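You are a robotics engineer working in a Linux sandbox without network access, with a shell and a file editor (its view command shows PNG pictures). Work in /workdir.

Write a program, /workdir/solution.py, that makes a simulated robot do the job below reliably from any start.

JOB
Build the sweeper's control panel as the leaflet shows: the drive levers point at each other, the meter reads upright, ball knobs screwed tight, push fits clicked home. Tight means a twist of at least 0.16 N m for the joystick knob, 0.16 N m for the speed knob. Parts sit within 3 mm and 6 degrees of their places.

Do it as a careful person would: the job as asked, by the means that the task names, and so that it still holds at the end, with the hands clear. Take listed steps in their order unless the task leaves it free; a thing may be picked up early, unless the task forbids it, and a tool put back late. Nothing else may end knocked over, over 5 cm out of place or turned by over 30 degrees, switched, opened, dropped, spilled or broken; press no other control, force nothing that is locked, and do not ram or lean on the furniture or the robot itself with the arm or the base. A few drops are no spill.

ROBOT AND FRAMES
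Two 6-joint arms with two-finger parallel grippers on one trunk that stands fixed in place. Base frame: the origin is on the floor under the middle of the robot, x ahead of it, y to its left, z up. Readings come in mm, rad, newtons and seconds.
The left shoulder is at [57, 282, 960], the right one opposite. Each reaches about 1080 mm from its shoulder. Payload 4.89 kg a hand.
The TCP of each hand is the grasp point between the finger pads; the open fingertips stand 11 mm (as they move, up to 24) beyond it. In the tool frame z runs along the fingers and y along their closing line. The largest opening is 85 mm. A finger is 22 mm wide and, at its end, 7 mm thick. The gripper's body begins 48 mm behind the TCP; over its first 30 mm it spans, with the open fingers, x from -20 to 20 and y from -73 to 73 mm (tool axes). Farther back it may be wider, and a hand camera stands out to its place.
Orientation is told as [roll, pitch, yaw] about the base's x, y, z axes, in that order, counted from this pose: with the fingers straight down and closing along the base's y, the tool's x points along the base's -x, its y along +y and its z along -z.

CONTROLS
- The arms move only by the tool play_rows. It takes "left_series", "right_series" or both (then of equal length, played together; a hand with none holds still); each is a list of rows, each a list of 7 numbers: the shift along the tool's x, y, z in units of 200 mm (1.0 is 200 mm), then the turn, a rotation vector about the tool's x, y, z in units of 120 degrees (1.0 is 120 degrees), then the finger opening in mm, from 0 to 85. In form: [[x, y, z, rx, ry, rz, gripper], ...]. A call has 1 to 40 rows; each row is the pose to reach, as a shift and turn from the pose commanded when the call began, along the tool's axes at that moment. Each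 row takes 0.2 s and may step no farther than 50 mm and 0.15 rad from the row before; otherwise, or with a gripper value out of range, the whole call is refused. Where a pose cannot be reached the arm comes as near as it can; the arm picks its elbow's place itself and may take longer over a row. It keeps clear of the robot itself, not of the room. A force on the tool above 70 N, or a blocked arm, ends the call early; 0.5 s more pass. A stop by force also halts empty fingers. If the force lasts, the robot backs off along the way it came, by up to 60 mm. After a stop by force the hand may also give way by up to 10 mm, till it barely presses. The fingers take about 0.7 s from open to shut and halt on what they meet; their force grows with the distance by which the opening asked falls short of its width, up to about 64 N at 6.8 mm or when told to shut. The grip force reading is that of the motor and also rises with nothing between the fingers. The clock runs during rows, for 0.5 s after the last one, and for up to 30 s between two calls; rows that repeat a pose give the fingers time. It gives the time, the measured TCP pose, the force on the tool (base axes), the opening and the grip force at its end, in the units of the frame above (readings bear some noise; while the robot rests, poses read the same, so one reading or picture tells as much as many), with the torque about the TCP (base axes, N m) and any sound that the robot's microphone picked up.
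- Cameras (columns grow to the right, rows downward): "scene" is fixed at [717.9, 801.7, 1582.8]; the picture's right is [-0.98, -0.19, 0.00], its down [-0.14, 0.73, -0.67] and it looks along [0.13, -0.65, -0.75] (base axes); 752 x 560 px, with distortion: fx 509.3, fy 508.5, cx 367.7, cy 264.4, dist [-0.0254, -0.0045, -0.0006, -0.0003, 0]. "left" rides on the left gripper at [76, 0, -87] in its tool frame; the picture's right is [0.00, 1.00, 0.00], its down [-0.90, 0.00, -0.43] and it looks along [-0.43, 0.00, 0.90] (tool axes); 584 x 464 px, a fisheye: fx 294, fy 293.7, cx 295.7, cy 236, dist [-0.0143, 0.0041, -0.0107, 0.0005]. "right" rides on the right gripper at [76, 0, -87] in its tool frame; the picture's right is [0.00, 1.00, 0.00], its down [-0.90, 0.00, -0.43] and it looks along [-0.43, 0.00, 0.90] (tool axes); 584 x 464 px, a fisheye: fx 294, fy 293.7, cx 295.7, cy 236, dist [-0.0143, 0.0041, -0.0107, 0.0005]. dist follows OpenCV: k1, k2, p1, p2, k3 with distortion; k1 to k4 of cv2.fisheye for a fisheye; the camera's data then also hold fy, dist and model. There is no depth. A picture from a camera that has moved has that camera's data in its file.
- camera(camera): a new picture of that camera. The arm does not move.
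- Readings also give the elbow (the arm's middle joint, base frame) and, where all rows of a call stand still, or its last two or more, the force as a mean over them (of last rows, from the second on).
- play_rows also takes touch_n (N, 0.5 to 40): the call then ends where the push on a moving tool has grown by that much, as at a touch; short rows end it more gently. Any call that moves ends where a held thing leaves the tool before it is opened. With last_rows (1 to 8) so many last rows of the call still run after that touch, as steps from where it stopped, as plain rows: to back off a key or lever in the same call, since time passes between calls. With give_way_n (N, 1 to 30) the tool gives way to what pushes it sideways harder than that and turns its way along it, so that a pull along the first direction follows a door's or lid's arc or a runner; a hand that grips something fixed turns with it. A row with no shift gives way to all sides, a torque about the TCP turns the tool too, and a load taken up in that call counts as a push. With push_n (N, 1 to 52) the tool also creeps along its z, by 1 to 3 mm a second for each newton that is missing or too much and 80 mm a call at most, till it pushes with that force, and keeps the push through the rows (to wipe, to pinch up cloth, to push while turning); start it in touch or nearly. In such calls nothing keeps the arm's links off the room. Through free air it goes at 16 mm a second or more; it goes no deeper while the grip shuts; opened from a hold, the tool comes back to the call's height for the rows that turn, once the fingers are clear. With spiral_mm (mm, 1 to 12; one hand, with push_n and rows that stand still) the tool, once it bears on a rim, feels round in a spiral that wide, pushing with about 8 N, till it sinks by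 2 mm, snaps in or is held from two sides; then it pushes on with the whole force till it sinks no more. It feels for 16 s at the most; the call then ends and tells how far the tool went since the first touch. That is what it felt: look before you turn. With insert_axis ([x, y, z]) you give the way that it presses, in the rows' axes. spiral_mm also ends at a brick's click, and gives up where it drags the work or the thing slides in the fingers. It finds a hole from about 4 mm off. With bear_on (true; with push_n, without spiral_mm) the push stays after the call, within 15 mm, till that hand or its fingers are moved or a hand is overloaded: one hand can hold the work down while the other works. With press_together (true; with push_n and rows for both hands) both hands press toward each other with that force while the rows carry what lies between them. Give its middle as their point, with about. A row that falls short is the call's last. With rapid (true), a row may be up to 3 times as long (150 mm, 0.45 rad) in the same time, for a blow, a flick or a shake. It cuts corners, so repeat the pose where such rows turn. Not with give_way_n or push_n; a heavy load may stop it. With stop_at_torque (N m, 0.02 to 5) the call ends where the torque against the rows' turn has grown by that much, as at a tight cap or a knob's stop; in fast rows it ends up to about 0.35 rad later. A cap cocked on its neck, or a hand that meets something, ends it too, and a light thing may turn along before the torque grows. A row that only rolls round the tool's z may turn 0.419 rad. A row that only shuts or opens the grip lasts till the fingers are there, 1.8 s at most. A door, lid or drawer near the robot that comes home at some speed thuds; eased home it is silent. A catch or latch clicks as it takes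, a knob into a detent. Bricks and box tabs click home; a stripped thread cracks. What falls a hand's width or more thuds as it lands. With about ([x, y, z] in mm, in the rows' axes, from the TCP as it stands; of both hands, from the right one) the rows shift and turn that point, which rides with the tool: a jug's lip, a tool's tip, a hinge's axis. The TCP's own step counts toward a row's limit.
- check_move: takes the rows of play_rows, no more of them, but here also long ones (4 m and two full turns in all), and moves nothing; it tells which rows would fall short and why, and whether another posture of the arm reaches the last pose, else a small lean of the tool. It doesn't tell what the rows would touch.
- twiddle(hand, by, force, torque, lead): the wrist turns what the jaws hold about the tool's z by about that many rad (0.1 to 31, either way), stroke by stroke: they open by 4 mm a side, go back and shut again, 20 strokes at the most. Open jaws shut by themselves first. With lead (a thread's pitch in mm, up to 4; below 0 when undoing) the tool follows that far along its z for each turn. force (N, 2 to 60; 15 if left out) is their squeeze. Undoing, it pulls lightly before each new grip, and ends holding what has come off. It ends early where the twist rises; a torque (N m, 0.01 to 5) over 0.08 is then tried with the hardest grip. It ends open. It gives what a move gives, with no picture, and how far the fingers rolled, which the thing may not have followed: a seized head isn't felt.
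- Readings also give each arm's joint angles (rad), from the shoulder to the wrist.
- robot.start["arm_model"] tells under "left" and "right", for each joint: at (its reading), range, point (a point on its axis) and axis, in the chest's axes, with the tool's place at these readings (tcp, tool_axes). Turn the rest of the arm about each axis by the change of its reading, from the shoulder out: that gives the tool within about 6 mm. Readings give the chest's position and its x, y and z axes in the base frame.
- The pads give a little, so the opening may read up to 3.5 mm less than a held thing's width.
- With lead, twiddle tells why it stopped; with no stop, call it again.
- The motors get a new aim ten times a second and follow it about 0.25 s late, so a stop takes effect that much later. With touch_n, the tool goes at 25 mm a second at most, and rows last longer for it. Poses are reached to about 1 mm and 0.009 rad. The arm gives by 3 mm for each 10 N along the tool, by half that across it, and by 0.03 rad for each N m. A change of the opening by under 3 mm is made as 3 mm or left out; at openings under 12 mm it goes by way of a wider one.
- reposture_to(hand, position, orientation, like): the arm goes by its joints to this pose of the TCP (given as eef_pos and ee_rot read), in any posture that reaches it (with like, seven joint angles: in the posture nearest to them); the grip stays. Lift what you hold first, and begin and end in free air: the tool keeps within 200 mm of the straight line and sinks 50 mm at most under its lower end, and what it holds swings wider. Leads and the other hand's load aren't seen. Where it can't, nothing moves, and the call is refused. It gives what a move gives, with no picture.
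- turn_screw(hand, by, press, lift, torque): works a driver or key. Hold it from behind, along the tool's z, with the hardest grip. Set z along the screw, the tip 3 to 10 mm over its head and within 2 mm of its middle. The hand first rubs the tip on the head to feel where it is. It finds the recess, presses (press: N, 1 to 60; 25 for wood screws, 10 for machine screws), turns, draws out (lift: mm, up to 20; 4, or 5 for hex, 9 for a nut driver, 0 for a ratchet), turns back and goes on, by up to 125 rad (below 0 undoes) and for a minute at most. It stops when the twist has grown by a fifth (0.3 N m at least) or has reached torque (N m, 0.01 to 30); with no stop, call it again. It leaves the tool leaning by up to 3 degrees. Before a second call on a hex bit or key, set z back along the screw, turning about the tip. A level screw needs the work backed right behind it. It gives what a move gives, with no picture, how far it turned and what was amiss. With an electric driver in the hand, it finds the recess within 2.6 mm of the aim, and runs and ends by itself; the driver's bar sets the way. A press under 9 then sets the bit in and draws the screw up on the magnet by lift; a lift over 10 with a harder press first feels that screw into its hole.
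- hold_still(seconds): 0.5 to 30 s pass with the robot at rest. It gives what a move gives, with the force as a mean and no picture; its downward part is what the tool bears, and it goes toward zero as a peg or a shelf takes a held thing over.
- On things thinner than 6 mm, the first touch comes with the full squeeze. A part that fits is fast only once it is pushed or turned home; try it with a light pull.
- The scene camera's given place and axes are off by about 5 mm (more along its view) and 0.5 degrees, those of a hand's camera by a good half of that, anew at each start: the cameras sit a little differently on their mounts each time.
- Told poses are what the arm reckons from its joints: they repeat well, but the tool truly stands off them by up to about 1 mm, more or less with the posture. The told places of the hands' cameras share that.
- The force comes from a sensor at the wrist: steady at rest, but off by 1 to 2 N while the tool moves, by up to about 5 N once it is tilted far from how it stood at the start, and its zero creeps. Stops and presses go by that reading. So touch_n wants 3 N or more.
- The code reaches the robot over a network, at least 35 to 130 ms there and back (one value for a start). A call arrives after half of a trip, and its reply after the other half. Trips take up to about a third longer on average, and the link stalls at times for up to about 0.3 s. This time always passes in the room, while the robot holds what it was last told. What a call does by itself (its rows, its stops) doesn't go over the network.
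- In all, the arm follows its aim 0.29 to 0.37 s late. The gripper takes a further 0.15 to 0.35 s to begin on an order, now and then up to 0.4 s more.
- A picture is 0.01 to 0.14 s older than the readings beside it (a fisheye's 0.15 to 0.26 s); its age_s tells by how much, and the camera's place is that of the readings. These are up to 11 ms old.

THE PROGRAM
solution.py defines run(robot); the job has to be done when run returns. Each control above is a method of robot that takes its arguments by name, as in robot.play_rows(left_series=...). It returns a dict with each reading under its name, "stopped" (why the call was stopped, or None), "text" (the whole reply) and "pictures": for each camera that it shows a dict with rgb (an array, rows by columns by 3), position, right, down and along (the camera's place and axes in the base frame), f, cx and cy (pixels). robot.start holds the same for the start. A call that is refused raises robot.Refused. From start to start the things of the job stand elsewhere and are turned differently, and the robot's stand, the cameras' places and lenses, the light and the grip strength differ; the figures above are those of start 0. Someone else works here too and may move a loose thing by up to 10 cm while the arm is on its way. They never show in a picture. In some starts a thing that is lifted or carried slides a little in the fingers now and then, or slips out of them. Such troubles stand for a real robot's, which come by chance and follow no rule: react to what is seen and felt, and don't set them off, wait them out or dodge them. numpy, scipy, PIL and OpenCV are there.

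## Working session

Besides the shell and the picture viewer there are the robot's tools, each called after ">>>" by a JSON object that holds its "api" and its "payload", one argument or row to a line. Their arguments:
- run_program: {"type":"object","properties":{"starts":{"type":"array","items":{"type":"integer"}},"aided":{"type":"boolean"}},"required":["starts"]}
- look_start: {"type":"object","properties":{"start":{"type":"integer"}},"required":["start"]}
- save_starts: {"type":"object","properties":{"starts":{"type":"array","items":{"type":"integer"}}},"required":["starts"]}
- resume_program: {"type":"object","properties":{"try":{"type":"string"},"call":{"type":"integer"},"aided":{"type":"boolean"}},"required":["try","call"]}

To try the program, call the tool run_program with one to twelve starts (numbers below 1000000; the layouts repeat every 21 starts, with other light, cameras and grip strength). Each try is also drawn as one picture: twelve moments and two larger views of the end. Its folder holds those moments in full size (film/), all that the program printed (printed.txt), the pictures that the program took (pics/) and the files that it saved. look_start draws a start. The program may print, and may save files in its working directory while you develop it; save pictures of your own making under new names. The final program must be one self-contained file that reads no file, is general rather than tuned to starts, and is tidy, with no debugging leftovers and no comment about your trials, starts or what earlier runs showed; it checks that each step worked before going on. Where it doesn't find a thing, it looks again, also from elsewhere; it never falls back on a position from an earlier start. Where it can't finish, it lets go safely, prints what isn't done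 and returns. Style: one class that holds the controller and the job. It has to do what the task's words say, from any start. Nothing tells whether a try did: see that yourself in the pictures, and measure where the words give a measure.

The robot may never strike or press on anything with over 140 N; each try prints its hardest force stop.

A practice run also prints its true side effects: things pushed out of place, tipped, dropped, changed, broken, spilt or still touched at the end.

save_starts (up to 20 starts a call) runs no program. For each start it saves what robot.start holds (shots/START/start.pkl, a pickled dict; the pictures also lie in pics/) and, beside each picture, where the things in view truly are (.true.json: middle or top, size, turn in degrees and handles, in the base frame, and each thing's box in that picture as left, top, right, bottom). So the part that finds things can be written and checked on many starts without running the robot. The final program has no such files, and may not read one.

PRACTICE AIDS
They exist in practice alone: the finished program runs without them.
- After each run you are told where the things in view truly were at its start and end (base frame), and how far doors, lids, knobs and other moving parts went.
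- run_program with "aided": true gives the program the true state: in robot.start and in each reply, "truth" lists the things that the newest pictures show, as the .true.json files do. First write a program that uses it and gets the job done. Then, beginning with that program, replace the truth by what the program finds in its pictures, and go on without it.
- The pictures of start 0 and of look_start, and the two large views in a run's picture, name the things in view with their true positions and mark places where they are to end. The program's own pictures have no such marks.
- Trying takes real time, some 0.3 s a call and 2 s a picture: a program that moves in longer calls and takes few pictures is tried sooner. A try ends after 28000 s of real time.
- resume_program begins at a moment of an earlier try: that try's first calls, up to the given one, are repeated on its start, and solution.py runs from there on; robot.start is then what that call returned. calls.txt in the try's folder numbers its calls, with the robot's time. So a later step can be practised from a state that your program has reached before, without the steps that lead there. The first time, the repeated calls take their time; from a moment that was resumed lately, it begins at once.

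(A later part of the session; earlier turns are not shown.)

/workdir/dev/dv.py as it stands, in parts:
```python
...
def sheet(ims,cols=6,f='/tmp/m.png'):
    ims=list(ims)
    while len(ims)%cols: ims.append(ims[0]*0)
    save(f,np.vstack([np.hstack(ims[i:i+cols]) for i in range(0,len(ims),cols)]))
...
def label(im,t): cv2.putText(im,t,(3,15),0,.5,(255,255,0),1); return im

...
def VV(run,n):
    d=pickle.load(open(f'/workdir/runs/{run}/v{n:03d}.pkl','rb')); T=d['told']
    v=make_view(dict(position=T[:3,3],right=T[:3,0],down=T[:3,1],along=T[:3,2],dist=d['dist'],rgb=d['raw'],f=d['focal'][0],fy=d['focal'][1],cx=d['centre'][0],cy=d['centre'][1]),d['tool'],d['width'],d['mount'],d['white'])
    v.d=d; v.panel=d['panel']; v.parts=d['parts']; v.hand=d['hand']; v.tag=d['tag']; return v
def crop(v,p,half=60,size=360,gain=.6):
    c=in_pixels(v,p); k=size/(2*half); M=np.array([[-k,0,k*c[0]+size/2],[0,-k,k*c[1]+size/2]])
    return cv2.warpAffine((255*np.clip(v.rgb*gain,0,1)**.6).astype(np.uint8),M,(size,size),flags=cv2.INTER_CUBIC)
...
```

```bash
cd /workdir; for r in 0 42 63 49; do echo "#### $r"; awk '/^==/{t=$0; buf=""} {buf=buf"\n"$0} /TROUBLE/{print buf; buf=""}' runs/016_start$r/log.txt | sed -e 's/row [0-9]* (\(left\|right\)): //' | cut -c1-150 | grep -v '^$'; done
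```

```text
#### 0
== ignition key 281 597
 measure v67 d=[-0.3 -0.5 0 0.3 -0.1 -1.4] n44 s 0.61 a 1.00 
 [289 618s] play [789 39 855.6] F [-0.9 -0.1 0.4] w 0.0 g 49.7 the held thing left the tool
 TROUBLE it slipped out of the fingers
== brake handle 340 729
 measure v80 d=[0.4 -0.6 0 0 0 -0.1] n80 s 0.93 a 0.95 
 inhand v81 d=[-1 -0.4 0.1 -0.4 0.1 -0.1] n86 s 0.96 w 46.1 tilt 15 [0.96 0.96]
 [351 758s] play [966 -407.2 905.8] F [-0.1 0 0.4] w 35.8 g 0.2 heard: thud | the held thing left the tool
 TROUBLE it slipped out of the fingers
#### 42
== meter 50 100
 measure v19 d=[0 1 0 0 0 -0.1] n189 s 0.78 a 0.91 
 inhand v20 d=[-1.3 -0.4 -0.3 -1 0.1 -0.1] n218 s 0.76 w 58.8 tilt 1 [0.76 0.62]
 inhand v21 d=[0.4 -0.4 0 0.1 -0 0 ] n219 s 0.78 w 58.8 tilt 1 [0.78 0.78]
 [60 120s] play [683.1 464 805.4] F [0.1 -0.3 0.6] w 48.8 g 0.0 the held thing left the tool
 TROUBLE it slipped out of the fingers
== brake handle 183 399
 measure v49 d=[-0.2 0.3 0 0 0 0.1] n79 s 0.93 a 0.96 
 inhand v50 d=[0.5 -0.5 -0 -0.2 -0 -0.3] n84 s 0.95 w 46.0 tilt 15 [0.95 0.96]
 [192 425s] play [881.4 -185.1 903.6] F [-0.3 -0.2 -0.3] w 36.0 g 0.1 the held thing left the tool
 TROUBLE it slipped out of the fingers
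== ignition key 286 638
 measure v72 d=[-0.5 -2.1 0 0.2 -0.1 -0.5] n44 s 0.37 a 0.98 
 TROUBLE it is not where it was
== brake handle 338 749
 TROUBLE it is not to be found
== outlet cover 353 786
 measure v88 d=[0.1 0.7 0 0 0 0 ] n64 s 0.80 a 0.98 
 [359 800s] play [791.4 -123.3 885 ] F [0 -0.1 -0.5] w 20.8 g 0.0 the held thing left the tool
 TROUBLE it slipped out of the fingers
#### 63
== back grab bar 256 552
 measure v61 d=[-1 0.5 0 0.3 0 -0.1] n287 s 0.94 a 0.95 
 [263 570s] play touch=20 [1040.7 -191 920.2] F [0.6 -0.8 -0.7] w 10.3 g 0.1 the held thing left the tool
 TROUBLE it slipped out of the fingers
== back grab bar 265 574
 measure v65 d=[-1.5 4.9 0.1 3.6 -0.3 -0.2] n307 s 0.39 a 0.99 
 TROUBLE it is not where it was
== joystick boot 357 780
 measure v84 d=[1.3 0.6 0 0 0 0 ] n96 s 0.85 a 1.00 
 inhand v85 d=[-0.1 -0.6 -0.3 0.1 -0 0 ] n85 s 0.30 w 41.6 tilt 0 [0.30 0.29]
 [369 810s] play [796 -564.2 870.2] F [0.1 0.1 1 ] w 38.9 g 0.0 heard: thud | the held thing left the tool
 TROUBLE it slipped out of the fingers
#### 49
== left seal 67 125
 measure v22 d=[-3.2 0.4 0 0 0 -2 ] n118 s 0.10 a 0.08 
 TROUBLE it is not where it was
== horn button 111 225
 measure v32 d=[0.4 0.3 0 0 0 0 ] n43 s 0.67 a 1.00 
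 inhand v33 d=[0.4 -0.1 -0.3 0.3 0 -0 ] n70 s 0.69 w 28.8 tilt 0 [0.69 0.65]
 inhand v34 d=[0.2 0.7 0 0.4 -0 -0 ] n69 s 0.80 w 28.8 tilt 1 [0.80 0.70]
 [122 250s] play [682.4 -334.9 803.8] F [-0.2 -0.4 0 ] w 17.2 g 0.1 the held thing left the tool
 TROUBLE it slipped out of the fingers
== power outlet 149 303
 measure v42 d=[0.2 0.3 0 0 0 0 ] n111 s 0.73 a 0.95 
 inhand v43 d=[0.3 -0.6 0.3 0.3 -0.1 -0 ] n124 s 0.76 w 34.8 tilt 0 [0.76 0.54]
 [161 333s] play [810 -362.3 837.5] F [0.4 -0.2 0 ] w 24.8 g 0.1 the held thing left the tool
 TROUBLE it slipped out of the fingers
== ignition key 252 540
 measure v65 d=[0.2 1 -0 0.4 0 0.2] n43 s 0.52 a 0.99 
 [259 558s] play [753.7 5.6 876.6] F [0.4 -0.6 -0.2] w 0.0 g 41.3 the held thing left the tool
 TROUBLE it slipped out of the fingers
== ignition key 301 659
 TROUBLE it is not to be found
== power outlet 389 855
 TROUBLE it is not to be found
```

```bash
cd /workdir/dev; cat > t21.py <<'E'
from dv import *
ims=[]
for run,n in (('016_start0',68),('016_start0',82),('016_start42',51),('016_start42',89),('016_start63',62),('016_start49',35),('016_start49',44),('016_start49',66),('016_start42',22)):
    v=VV(run,n); ims.append(label(cv2.resize((255*np.clip(v.rgb*.6,0,1)**.7).astype(np.uint8),None,fx=.9,fy=.9),f'{run} {v.tag}'))
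sheet(ims,3)
E
python t21.py
```

```text
(no output)
```

View /tmp/m.png

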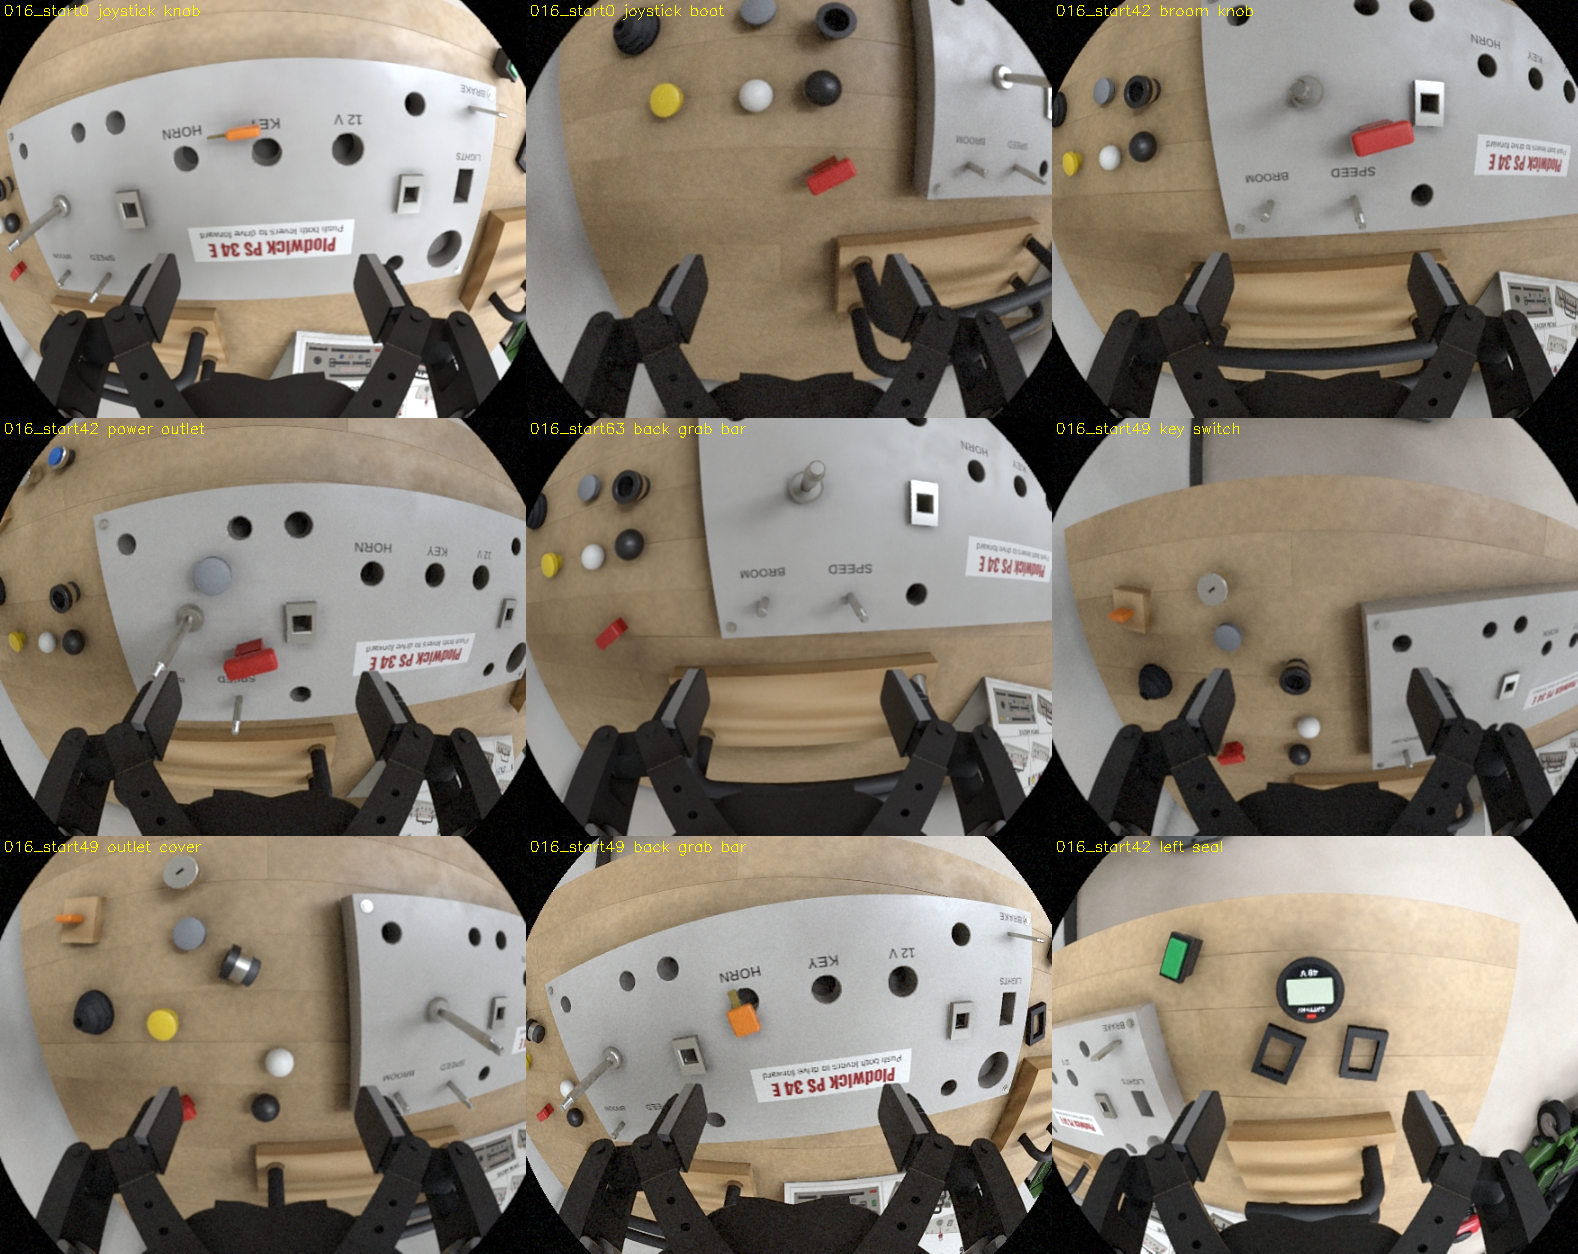

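```bash
cd /workdir/dev
cat > t22.py <<'E'
from dv import *
ims=[]
for run,ns,p in (('016_start0',(68,69,70),(772,13,800)),('016_start49',(66,67,68),(777,-39,794)),('016_start49',(44,45,46),(796,-388,766))):
    for n in ns:
        v=VV(run,n); ims.append(crop(v,p,36,300))
v=VV('016_start49',35); ims+= [crop(VV('016_start49',n),(705,-437,770),36,300) for n in (35,36,37)]
sheet(ims,6)
E
python t22.py
```

```text
(no output)
```

View /tmp/m.png

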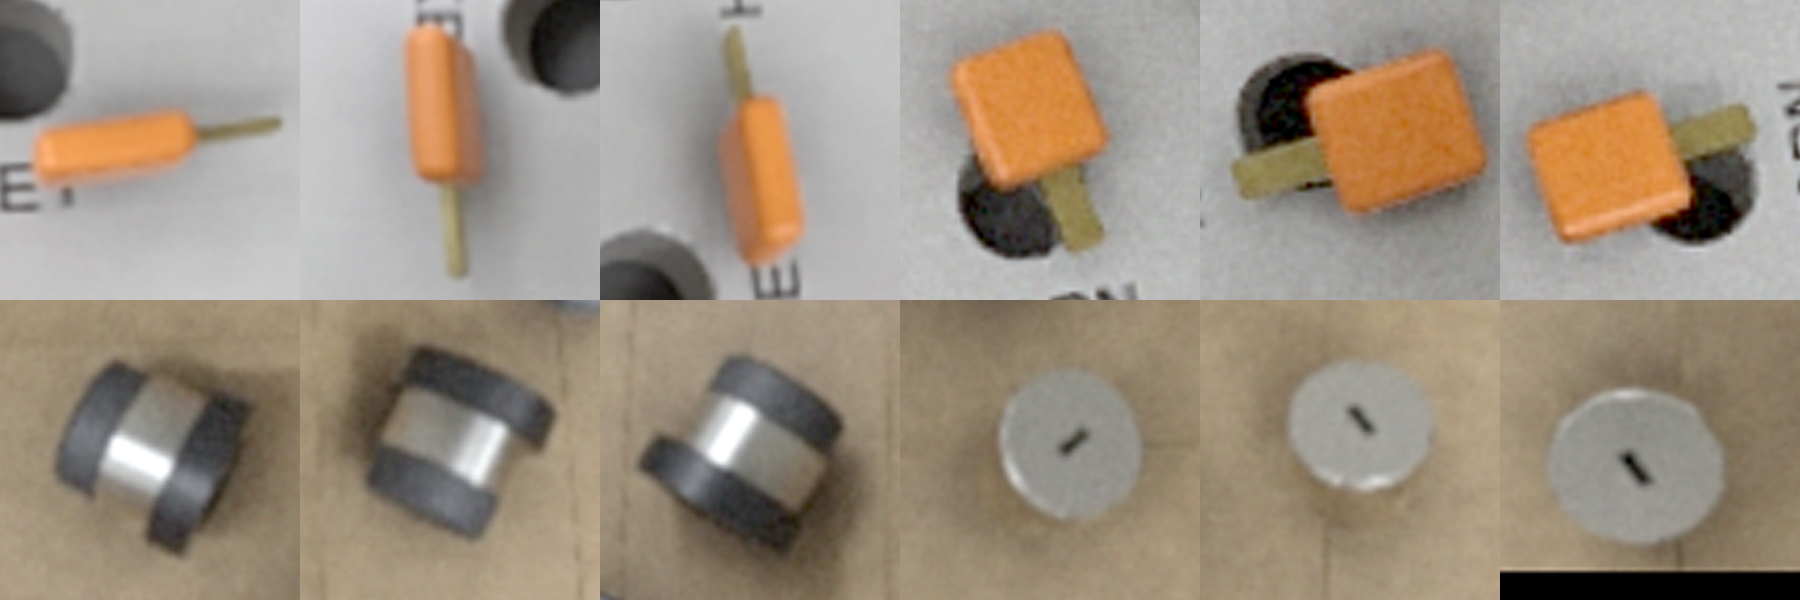

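```bash
cd /workdir; ls; wc dev/src/*.py dev/h_*.py; ls runs
```

```text
dev
pics
runs
shots
solution.py
start0
   88   302  2299 dev/src/10_head.py
  175  1164  8532 dev/src/20_shapes.py
  170  1441 10921 dev/src/30_models.py
  235  1473 11947 dev/src/40_pictures.py
   83   530  4166 dev/src/45_finding.py
  182  1041  8644 dev/src/50_motion.py
  120   805  6557 dev/src/55_planning.py
  141   937  8205 dev/src/60_seeing.py
  195   967  8936 dev/src/70_job.py
   49   268  3971 dev/h_dev.py
   37   124  2238 dev/h_exp1.py
   30    94  1682 dev/h_exp2.py
   21    75   990 dev/h_exp3.py
   33   108  1618 dev/h_exp4.py
   26   115  1860 dev/h_exp5.py
   19    59  1092 dev/h_exp6.py
   27    82  1437 dev/h_res.py
    1     1  8305 dev/h_state.py
   23    34   994 dev/h_survey.py
 1655  9620 94394 total
003_start0
004_start0
005_start0
006_start0
008_start21
008_start22
008_start23
008_start24
008_start25
008_start26
008_start27
008_start28
008_start29
008_start30
008_start31
008_start32
009_start0
010_start33
010_start34
010_start35
010_start36
011_start34
012_start34
013_start37
013_start38
013_start39
013_start40
013_start41
013_start42
013_start43
013_start44
013_start45
013_start46
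013_start47
013_start48
014_start37
014_start42
014_start44
014_start45
015_start37
015_start42
016_start0
016_start42
016_start49
016_start63
```

```bash
cd /workdir/dev; cat src/10_head.py src/20_shapes.py
```

```text
"""Builds the sweeper's control panel in the order of the leaflet.

Lengths are in mm, poses are 4 x 4 matrices. A part's own frame has its origin under its foot, z up and
x along the panel's length once it is fitted. The panel's frame lies in the middle of its top, x to the
robot's right and y away from it.
"""
from functools import lru_cache
from itertools import product
from types import SimpleNamespace as Record

import cv2
import numpy as np
from scipy.ndimage import gaussian_filter1d
from scipy.optimize import least_squares
from scipy.spatial import ConvexHull
from scipy.spatial.transform import Rotation

HANDS = ("left", "right")
SIDE = dict(left=1, right=-1)
UP = np.array([0.0, 0.0, 1.0])
FINGERS_DOWN = np.diag([-1.0, 1.0, -1.0])
BENCH_Z = 750.0
PANEL_Z = 790.0
PICK_SLACK = 16.0
DROP_SLACK = 9.0
KNOB_TWIST = 0.26


# ---------------------------------------------------------------- geometry

def unit(v):
    v = np.asarray(v, float)
    return v / np.maximum(np.linalg.norm(v, axis=-1, keepdims=True), 1e-12)


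def turn(rotvec):
    return Rotation.from_rotvec(rotvec).as_matrix()


def rotvec_of(R):
    return Rotation.from_matrix(R[:3, :3]).as_rotvec()


def frame(p=(0, 0, 0), R=np.eye(3)):
    T = np.eye(4)
    T[:3, :3], T[:3, 3] = R, p
    return T


def upright(x, y, z, yaw=0.0):
    return frame((x, y, z), turn(UP * yaw))


def inverse(T):
    return frame(-T[:3, :3].T @ T[:3, 3], T[:3, :3].T)


def carry(T, points):
    return np.asarray(points, float) @ T[:3, :3].T + T[:3, 3]


def shifted(T, shift):
    return frame(T[:3, 3] + shift, T[:3, :3])


def yaw_of(T):
    return np.arctan2(T[1, 0], T[0, 0])


def tilt_of(T):
    return np.degrees(np.arccos(np.clip(T[2, 2], -1, 1)))


def gap(A, B):
    """Distance (mm) and angle (degrees) between two poses."""
    return np.linalg.norm(A[:3, 3] - B[:3, 3]), np.degrees(np.linalg.norm(rotvec_of(inverse(A) @ B)))


def tool_at(p, yaw=0.0, pitch=0.0, roll=0.0):
    """A tool pose; the angles (degrees) are counted from fingers down, pitch leaning them away from the camera."""
    return frame(p, Rotation.from_euler("yxz", [-pitch, roll, yaw], degrees=True).as_matrix() @ FINGERS_DOWN)


def backed(T, distance):
    """A tool pose drawn back along its fingers."""
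    return shifted(T, -distance * T[:3, 2])


# ---------------------------------------------------------------- shapes, as lists of convex solids

def solid(points, colour):
    hull = ConvexHull(points)
    _, first, face = np.unique(np.round(hull.equations, 3) + 0.0, axis=0, return_index=True, return_inverse=True)
    face = face.ravel()
    edges = [(np.delete(hull.simplices[i], k), (face[i], face[j]))
             for i, row in enumerate(hull.neighbors) for k, j in enumerate(row) if i < j and face[i] != face[j]]
    points = np.asarray(points, float)
    return Record(points=points[hull.vertices], planes=hull.equations[first], colour=colour,
                  ends=points[np.array([e[0] for e in edges])], sides=np.array([e[1] for e in edges]))


def ring(radius, centre, axis=UP, sides=24):
    first = unit(np.cross([0.0, 1.0, 0.0], axis))
    angle = np.arange(sides)[:, None] * 2 * np.pi / sides
    radius = radius / (1 - (np.pi / sides) ** 2 / 3)
    return centre + radius * (np.cos(angle) * first + np.sin(angle) * np.cross(axis, first))


def lathe(colour, *profile, at=(0, 0)):
    """A convex body of revolution from pairs of height and radius."""
    return solid(np.vstack([ring(r, np.array([*at, z], float)) for z, r in profile]), colour)


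def drum(colour, radius, low, high, at=(0, 0)):
    return lathe(colour, (low, radius), (high, radius), at=at)


def block(colour, length, width, low, high, at=(0, 0)):
    return solid([[at[0] + a * length / 2, at[1] + b * width / 2, z]
                  for a in (-1, 1) for b in (-1, 1) for z in (low, high)], colour)


def cushion(colour, length, width, low, high, rim):
    """A block whose edges are taken off by rim."""
    return solid(np.vstack([block(colour, length - 2 * a, width - 2 * b, low + c, high - c).points
                            for a, b, c in rim * (1 - np.eye(3))]), colour)


def ball(colour, radius, middle):
    heights = middle - radius * np.cos(np.linspace(np.arccos(middle / radius), np.pi - 0.1, 13))
    return lathe(colour, *[(z, 1.004 * np.sqrt(radius ** 2 - (z - middle) ** 2)) for z in heights])


def tube(stations):
    """A black tube in the x-z plane through stations of x, z, heading (degrees from upright) and radius."""
    rings = [ring(r, np.array([x, 0.0, z]), np.array([np.sin(np.radians(a)), 0.0, np.cos(np.radians(a))]), 12)
             for x, z, a, r in stations]
    return [solid(np.vstack(pair), "black") for pair in zip(rings, rings[1:])]


def bend(x, z, size, radius, first):
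    return [(x - size * np.cos(np.radians(a)), z + size * np.sin(np.radians(a)), a, radius)
            for a in first + np.array([0, 30, 60, 90])]


def hoop(span, height, size, radius):
    """A black handle on two bare pegs."""
    half, peg = span / 2, 29
    return tube([(-half, peg, 0, radius), *bend(size - half, height - size, size, radius, 0),
                 *bend(half - size, height - size, size, radius, 90), (half, peg, 180, radius)]) + [
        drum("mirror", radius - 0.3, 0, peg, (x, 0)) for x in (-half, half)]


def square_ring(colour, length, width, wall_x, wall_y, low, high, at=(0, 0)):
    return [piece for s in (-1, 1) for piece in (
        block(colour, wall_x, width, low, high, (at[0] + s * (length - wall_x) / 2, at[1])),
        block(colour, length, wall_y, low, high, (at[0], at[1] + s * (width - wall_y) / 2)))]


def shape(*solids):
    starts = np.cumsum([0] + [len(s.planes) for s in solids])
    points, ends = np.vstack([s.points for s in solids]), np.vstack([s.ends for s in solids])
    middle = (points.min(0) + points.max(0)) / 2
    chance = np.random.default_rng(0)
    inside = [chance.dirichlet(np.full(len(s.points), 2 / len(s.points)), 400 // len(solids)) @ s.points for s in solids]
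    skin = np.vstack([np.linspace(a, b, int(np.linalg.norm(b - a) / 8) + 2) for a, b in ends])
    return Record(solids=solids, points=points, ends=ends, samples=np.vstack(inside), floor=-np.inf,
                  skin=skin[np.unique(np.round(skin / 7), axis=0, return_index=True)[1]],
                  planes=np.vstack([s.planes for s in solids]), starts=starts[:-1],
                  sides=np.vstack([s.sides + start for s, start in zip(solids, starts)]),
                  owner=np.concatenate([np.full(len(s.ends), i) for i, s in enumerate(solids)]),
                  colours=np.array([s.colour for s in solids] + [""]),
                  middle=middle, low=points.min(0), high=points.max(0))


def sunk(body, depth):
    """A shape whose lower end is hidden."""
    return Record(**{**vars(body), "floor": depth})


def group(members):
    """One shape made of several (shape, pose) pairs."""
    return shape(*[solid(carry(T, piece.points), piece.colour) for body, T in members for piece in body.solids])


def first_hit(body, eye, rays):
    """For each ray the solid that it meets first (-1 for none), and how far away."""
    slope = (rays @ body.planes[:, :3].T).astype(np.float32)
    slope[np.abs(slope) < 1e-9] = 1e-9
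    where = -(body.planes[:, :3] @ eye + body.planes[:, 3]).astype(np.float32) / slope
    enter = np.maximum.reduceat(np.where(slope < 0, where, -np.inf), body.starts, axis=1)
    leave = np.minimum.reduceat(np.where(slope > 0, where, np.inf), body.starts, axis=1)
    enter[(enter > leave) | (enter < 0)] = np.inf
    nearest = enter.min(1)
    return np.where(np.isfinite(nearest), enter.argmin(1), -1), nearest


def distance_to(body, points):
    """How far the points are from a shape, at the least; below zero inside it."""
    heights = points @ body.planes[:, :3].T + body.planes[:, 3]
    return np.maximum.reduceat(heights, body.starts, axis=1).min(1)


def fingertip(opening):
    """How far the fingertips stand beyond the TCP."""
    return np.sqrt(57.1 ** 2 - (opening / 2 - 4.9) ** 2) - 32.3


def gripper_hulls(opening):
    """Point sets in the tool's frame whose hulls cover the gripper as its camera sees it."""
    tip, half = fingertip(opening), opening / 2

    def slab(x, low, high, z, side):
        return [[a * x, side * y, z] for a in (-1, 1) for y in (low, high)]

    hulls = [np.array(slab(16, -30, 30, -48, 1) + slab(38, -30, 30, -84, 1))]
    for s in (-1, 1):
        hulls.append(np.array(slab(11, half, half + 7.5, tip, s) + slab(11, half, half + 15, tip - 38, s)))
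        hulls.append(np.array(slab(14, half + 3, half + 33, tip - 38, s) + slab(20, half + 1, half + 33, tip - 52, s)
                              + slab(20, 8 + half / 4, 68, tip - 78, s)))
    return hulls


def chain(start, end, radius, last_radius=None):
    """Spheres (x, y, z, radius) along a line."""
    count = int(np.linalg.norm(np.subtract(end, start)) / (1.2 * radius)) + 2
    return np.linspace([*start, radius], [*end, last_radius or radius], count)


@lru_cache
def gripper_spheres(opening):
    """Spheres in the tool's frame that fill the gripper and its camera; the finger pads come second."""
    tip, half, swing = fingertip(opening), opening / 2, 0.8 * (1 - opening / 85)
    joint = 30.6 + 31.7 * np.cos(swing - 0.12), -83 + 31.7 * np.sin(swing - 0.12)
    body = [chain((0, 0, -88), (0, 0, -200), 39), chain((80, -12, -102), (80, 12, -102), 30),
            chain((45, 0, -115), (55, 0, -115), 22), chain((-38, -10, -102), (-38, 10, -102), 22)]
    pads = []
    for s in (-1, 1):
        pads += [chain((x, s * (half + 3.7), tip - 6), (x, s * (half + 6), tip - 33), 3.7, 6) for x in (-7.3, 0, 7.3)]
        for x in (-6, 6):
            corners = [(x, s * (half + 10), tip - 32), (x, s * (half + 25), tip - 51), (x, s * joint[0], joint[1]),
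                       (x, s * 30, -83)]
            body += [chain(a, b, 8) for a, b in zip(corners, corners[1:])]
            body.append(chain((2 * x, s * (half + 8), tip - 45), (2 * x, s * 13, -77), 7))
    return np.vstack(body), np.vstack(pads)


def clearance(spheres, things):
    """The least room between spheres and (shape, pose) pairs, counted up to 30 mm."""
    least = min(30.0, (spheres[:, 2] - spheres[:, 3]).min() - BENCH_Z)
    for body, T in things:
        local = (spheres[:, :3] - T[:3, 3]) @ T[:3, :3]
        outside = np.maximum(body.low - local, local - body.high).clip(0)
        bound = np.linalg.norm(outside, axis=1) - spheres[:, 3]
        near = bound < max(least, 0)
        if near.any():
            least = min(least, np.maximum(distance_to(body, local[near]) - spheres[near, 3],
                                          np.where(outside[near].any(1), bound[near], -np.inf)).min())
    return least


def placed(T, spheres):
    return np.column_stack([carry(T, spheres[:, :3]), spheres[:, 3]])
```

```bash
cd /workdir/dev; cat src/30_models.py
```

```text
# ---------------------------------------------------------------- the things of the job

# For each colour the least and the most of its tints, and their slack.
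COLOURS = {name: np.array(bounds, np.float32) for name, bounds in dict(
    black=((-4, -0.025, -0.025), (-1.05, 0.025, 0.025), (0.3, 0.04, 0.04)),
    bore=((-4, -0.03, -0.03), (-2.3, 0.03, 0.03), (0.3, 0.05, 0.05)),
    hole=((-4, -0.02, -0.02), (-0.7, 0.04, 0.04), (0.3, 0.05, 0.05)),
    grey=((-0.3, -0.01, -0.01), (0.3, 0.01, 0.01), (0.4, 0.025, 0.025)),
    label=((0.3, -0.01, -0.01), (0.9, 0.01, 0.01), (0.15, 0.03, 0.03)),
    steel=((-0.8, -0.01, -0.01), (-0.25, 0.015, 0.02), (0.2, 0.03, 0.03)),
    metal=((-0.8, -0.015, -0.015), (0.9, 0.015, 0.02), (0.3, 0.025, 0.025)),
    slate=((-0.75, -0.025, -0.035), (-0.2, 0, -0.008), (0.25, 0.02, 0.02)),
    white=((-0.1, -0.012, -0.012), (0.8, 0.015, 0.015), (0.3, 0.025, 0.025)),
    display=((0.1, -0.05, -0.01), (1.0, 0, 0.03), (0.3, 0.03, 0.03)),
    green=((-1.5, -0.6, 0.02), (0.6, -0.1, 0.4), (0.4, 0.04, 0.06)),
    blue=((-1.5, -0.25, -0.5), (0.4, 0, -0.09), (0.4, 0.06, 0.04)),
    red=((-1.8, 0.22, -0.08), (0.3, 0.8, 0.04), (0.4, 0.06, 0.04)),
    orange=((-1.4, 0.18, 0.09), (0.4, 0.45, 0.26), (0.4, 0.05, 0.03)),
    yellow=((-1.2, 0, 0.19), (0.6, 0.13, 0.55), (0.4, 0.05, 0.05)),
    wood=((-0.9, 0.045, 0.045), (0.4, 0.11, 0.13), (0.4, 0.025, 0.025))).items()}
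UNSEEN = ("mirror",)

SHAPES = dict(
    light=shape(block("black", 22, 38, 0, 22), block("black", 26.2, 44, 22, 31.2), block("green", 18.8, 34.4, 31.2, 35.3)),
    meter=shape(drum("black", 25.8, 0, 24), drum("black", 29.1, 24, 33.2), block("display", 38.6, 22.2, 33.2, 33.5),
                block("red", 8, 4, 33.2, 33.4, (0, 22))),
    horn=shape(drum("black", 10.7, 0, 18), drum("mirror", 14, 18, 27), drum("blue", 10.4, 27, 31.2)),
    lock=shape(drum("mirror", 11.8, 0, 22), drum("mirror", 15.5, 22, 30.8), drum("metal", 15.5, 30.8, 31),
               block("hole", 7.6, 2.6, 31, 31.1)),
    outlet=shape(drum("black", 13.8, 0, 8), drum("mirror", 13.9, 8, 22), drum("black", 17.2, 22, 30),
                 drum("bore", 10.6, 30, 30.1)),
    key=shape(block("mirror", 7, 2, 0, 15), block("orange", 22, 6.5, 15, 41)),
    cover=shape(drum("black", 9.5, 0, 9), drum("slate", 15, 9, 19)),
    boot=shape(lathe("black", (0, 26.9), (7.2, 26.9), (11, 19)), lathe("black", (11, 19), (16.3, 22.8), (20, 14.5)),
               lathe("black", (20, 14.5), (24.8, 17.8), (29.5, 11)), lathe("black", (29.5, 11), (37.6, 8.6))),
    seal=shape(*square_ring("black", 41.8, 57.6, 7.3, 9.3, 0, 10.5)),
    speed=shape(ball("white", 14.7, 12.5)),
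    joystick=shape(ball("black", 16.8, 15.2)),
    brake=shape(block("red", 25, 16, 0, 20), cushion("red", 45, 16.5, 20, 34.2, 2.5)),
    broom=shape(drum("yellow", 10, 0, 14), drum("yellow", 15.7, 14, 23.5)),
    lever=shape(block("mirror", 16, 16, 0, 39.5),
                *tube([(0, 39.5, 0, 10.3), *bend(32.4, 89.8, 32.4, 10.3, 0), (130, 122.2, 90, 10.3)]),
                lathe("black", (134, 7.4), (143, 13.2), (150.5, 14.9), (158.5, 13.2), (166.4, 7.4), at=(115, 0))),
    rest=shape(*hoop(104, 99.7, 31.2, 9.4)),
    bar=shape(*hoop(270, 118.7, 30.8, 10.3)))

HOLES = [(-240, 75, 26.4), (-170, 85, 11.3), (100, 85, 11.3), (-170, -85, 11.3), (100, -85, 11.3), (148, -85, 10),
         (252, -85, 10), (-105, -42, 14.4), (-35, -42, 12.4), (35, -42, 11.4)]
PANEL_TOP = shape(block("grey", 570, 240, -40, 0), block("label", 160, 40, 0, 0.05, (-35, 45)),
                  block("hole", 23.4, 39, 0, 0.05, (-245, -5)), *[drum("hole", r, 0, 0.05, (x, y)) for x, y, r in HOLES])
PANEL_BOX = shape(PANEL_TOP.solids[0])
PANEL_STEMS = shape(*[block("steel", 26, 38.5, 0, 5, (x, 0)) for x in (-170, 100)],
                    lathe("steel", (0, 13), (3, 13), (8, 6), at=(200, -10)), drum("steel", 5, 8, 84, (200, -10)),
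                    drum("steel", 4, 84, 98, (200, -10)), drum("steel", 3.8, 0, 38, (165, 85)),
                    drum("steel", 3, 38, 52, (165, 85)), drum("steel", 3.2, 0, 30, (240, 85)),
                    block("steel", 14, 3.5, 0, 44, (-245, -90)))


def holds(point, widths, depth, floor=-np.inf, pitches=(0, 4, 8, 12, 16, 20), rolls=(0,), cost=0.0):
    """Ways to grip a part at a point, as tool poses in its frame.

    widths tells the part's width for each yaw of the tool. The fingertips go up to depth beyond the point, but
    not below the floor.
    """
    found = []
    for (yaw, width), pitch, roll in product(widths.items(), {*pitches, *(-p for p in pitches)}, rolls):
        lean = np.radians(pitch)
        beyond = min(depth, (point[2] - floor - 11 * abs(np.sin(lean))) / np.cos(lean))
        if beyond > 1.5:
            found.append(Record(pose=backed(tool_at(point, yaw, pitch, roll), fingertip(width) - beyond), width=width,
                                point=point,
                                cost=cost + abs(pitch) * (1 if pitch > 0 else 1.3) + abs(roll) / 3))
    return found


def all_round(width):
    return dict.fromkeys(range(0, 360, 15), width)


def across(width, yaw=0):
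    return {yaw: width, yaw + 180: width}


def thumbs(point, openings):
    """Ways to press on a part with the fingertips; openings tells their opening for each yaw of the tool."""
    return [Record(pose=backed(tool_at(point, yaw, pitch), fingertip(opening)), width=opening, cost=abs(pitch))
            for (yaw, opening), pitch in product(openings.items(), (0, 4, -4, 8, -8, 12, -12, 18, -18, 25, -25))]


def kind(name, level, grips, presses=(), fold=0, foot=0.0, hidden=0.0, soft=False):
    """A kind of part.

    level is the height of its outline as seen from above, fold in how many ways it fits (0 for any), foot how
    high over the bench it is supplied, and hidden how much of it is then out of sight.
    """
    return Record(name=name, body=SHAPES[name], level=level, holds=grips, presses=presses, fold=fold, foot=foot,
                  hidden=hidden, soft=soft)


STEEP = (0, 5, 10, 15, 20, 25, 30, 35, 40, 45)
KINDS = {k.name: k for k in [
    kind("light", 33, holds((0, 0, 30), across(26, 90), 9, 23.3) + holds((0, 0, 30), across(44), 9, 23.3, cost=3),
         thumbs((0, 0, 35.3), across(0, 90) | across(0)), 2),
    kind("meter", 33, holds((0, 0, 32), all_round(58), 10, 25.5), thumbs((0, 0, 33.2), all_round(40)), 1),
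    kind("horn", 31, holds((0, 0, 26), all_round(28), 9, 19.3), thumbs((0, 0, 31.2), all_round(0))),
    kind("lock", 31, holds((0, 0, 30), all_round(31), 9, 23.5), thumbs((0, 0, 31), all_round(12)), 2),
    kind("outlet", 28, holds((0, 0, 29), all_round(34), 9, 23.5), thumbs((0, 0, 30), all_round(20))),
    kind("key", 32, holds((0, 0, 31), across(7), 12, 18, STEEP), thumbs((0, 0, 41), across(0, 90)), 2, 4, 15),
    kind("cover", 17, holds((0, 0, 18), all_round(30), 9, 10.3), thumbs((0, 0, 19), all_round(12))),
    kind("boot", 10, holds((0, 0, 4.5), all_round(54), 6, 1.5, (0, 4)), soft=True),
    kind("seal", 8, [hold for x in (-17.2, 17.2) for hold in holds((x, 0, 9), across(7.3, 90), 9, 3, (0, 4, 8))], fold=2),
    kind("speed", 12.5, holds((0, 0, 12.5), all_round(29), 8, 1.5, (0, 2, 4, 6, 8, 12))),
    kind("joystick", 15, holds((0, 0, 15), all_round(34), 9, 1.5, (0, 2, 4, 6, 8, 12))),
    kind("brake", 30, holds((0, 0, 27), across(16), 12, 5, STEEP) + holds((0, 0, 27), across(45, 90), 9, 5, STEEP, cost=12),
         thumbs((0, 0, 34.2), across(14, 90)), 2),
    kind("broom", 21, holds((0, 0, 19), all_round(31), 10, 3, STEEP[:6]), thumbs((0, 0, 23.5), all_round(12))),
    kind("lever", 120, holds((0, 0, 84), all_round(20), 14, 40, STEEP + (55, 65))
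         + holds((1, 0, 98), across(20), 16, 40, STEEP, (-10, 0, 10), 4)
         + holds((6, 0, 109), across(20), 16, 40, STEEP, (-20, -10, 0, 10, 20), 10), (), 1, 2.3, 38),
    kind("rest", 97, holds((0, 0, 99.7), across(18), 16, pitches=(0, 10, 20), rolls=range(-70, 71, 5)),
         thumbs((0, 0, 109), across(14, 90)), 2, 6, 35),
    kind("bar", 118, [hold for x in (0, -25, 25, -50, 50, -75, 75) for depth in (16, 10) for hold in
                      holds((x, 0, 118.7), across(20), depth, pitches=(0, 10, 20), rolls=range(-70, 71, 5),
                            cost=abs(x) / 5 + 16 - depth)], thumbs((0, 0, 129), across(14, 90)), 2, 6, 28)]}

# What stands in each rack, and the rack itself.
SAGGED = frame(R=turn([0, np.radians(2), 0]))
RACKS = dict(
    left=Record(members=[("lever", upright(0, 0, 2.3) @ SAGGED), ("lever", upright(0, 60, 2.3) @ SAGGED),
                    ("rest", upright(70.5, 120, 6))], body=shape(block("wood", 200, 174, 0, 40, (70, 60))), level=122),
    right=Record(members=[("bar", upright(0, 0, 6)), ("bar", upright(0, 70, 6))],
           body=shape(block("wood", 320, 130, 0, 32, (0, 35))), level=124))
KEY_BLOCK = shape(block("wood", 50, 50, 0, 18))


def step(name, kind_name, fastening, x, y, z, depth, yaw=0.0, free=0.0):
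    """A part's place on the panel; depth is the way from its first touch to its seat.

    free is the end of that way, which it slides by itself, and rest how far short of its seat the hand leaves
    off lowering it.
    """
    return Record(name=name, kind=KINDS[kind_name], fastening=fastening, place=upright(x, y, z, np.radians(yaw)),
                  depth=depth, free=free, rest=free + dict(click=1.4, screw=6.5, plain=0.0)[fastening])


LEAFLET = [
    step("light switch", "light", "click", -245, -5, -22, 22),
    step("meter", "meter", "click", -240, 75, -24, 24),
    step("horn button", "horn", "click", 35, -42, -18, 18),
    step("key switch", "lock", "click", -35, -42, -22, 22),
    step("power outlet", "outlet", "click", -105, -42, -22, 22),
    step("ignition key", "key", "click", -35, -42, -6, 15),
    step("outlet cover", "cover", "click", -105, -42, 0, 9),
    step("joystick boot", "boot", "plain", 200, -10, 0, 98, free=42),
    step("left seal", "seal", "plain", -170, 0, 0, 7, free=3.5),
    step("right seal", "seal", "plain", 100, 0, 0, 7, free=3.5),
    step("speed knob", "speed", "screw", 165, 85, 40, 12),
    step("joystick knob", "joystick", "screw", 200, -10, 86, 12),
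    step("brake handle", "brake", "click", -245, -90, 26, 18),
    step("broom knob", "broom", "click", 240, 85, 18, 12),
    step("right drive lever", "lever", "plain", 100, 0, -31, 38, 180),
    step("left drive lever", "lever", "plain", -170, 0, -31, 38),
    step("hand rest", "rest", "click", 200, -85, -28, 28),
    step("back grab bar", "bar", "click", -35, 85, -27, 27),
    step("front grab bar", "bar", "click", -35, -85, -27, 27)]

# Viewpoints, as x, y toward the hand's side, z, yaw and pitch.
RACK_LOOKS = dict(left=[[(980, 440, 1020, 0, 20), (850, 430, 990)], [(900, 300, 1050, 20, 25), (880, 580, 1050, -15, 25)]],
                  right=[[(980, 230, 1000, 0, 30), (940, 430, 960, 0, 10)], [(900, 100, 1030, 0, 35), (900, 350, 1050, 0, 30)]])
BENCH_LOOKS = dict(left=[(740, 400, 920)], right=[(820, 500, 920), (740, 380, 920)])
```

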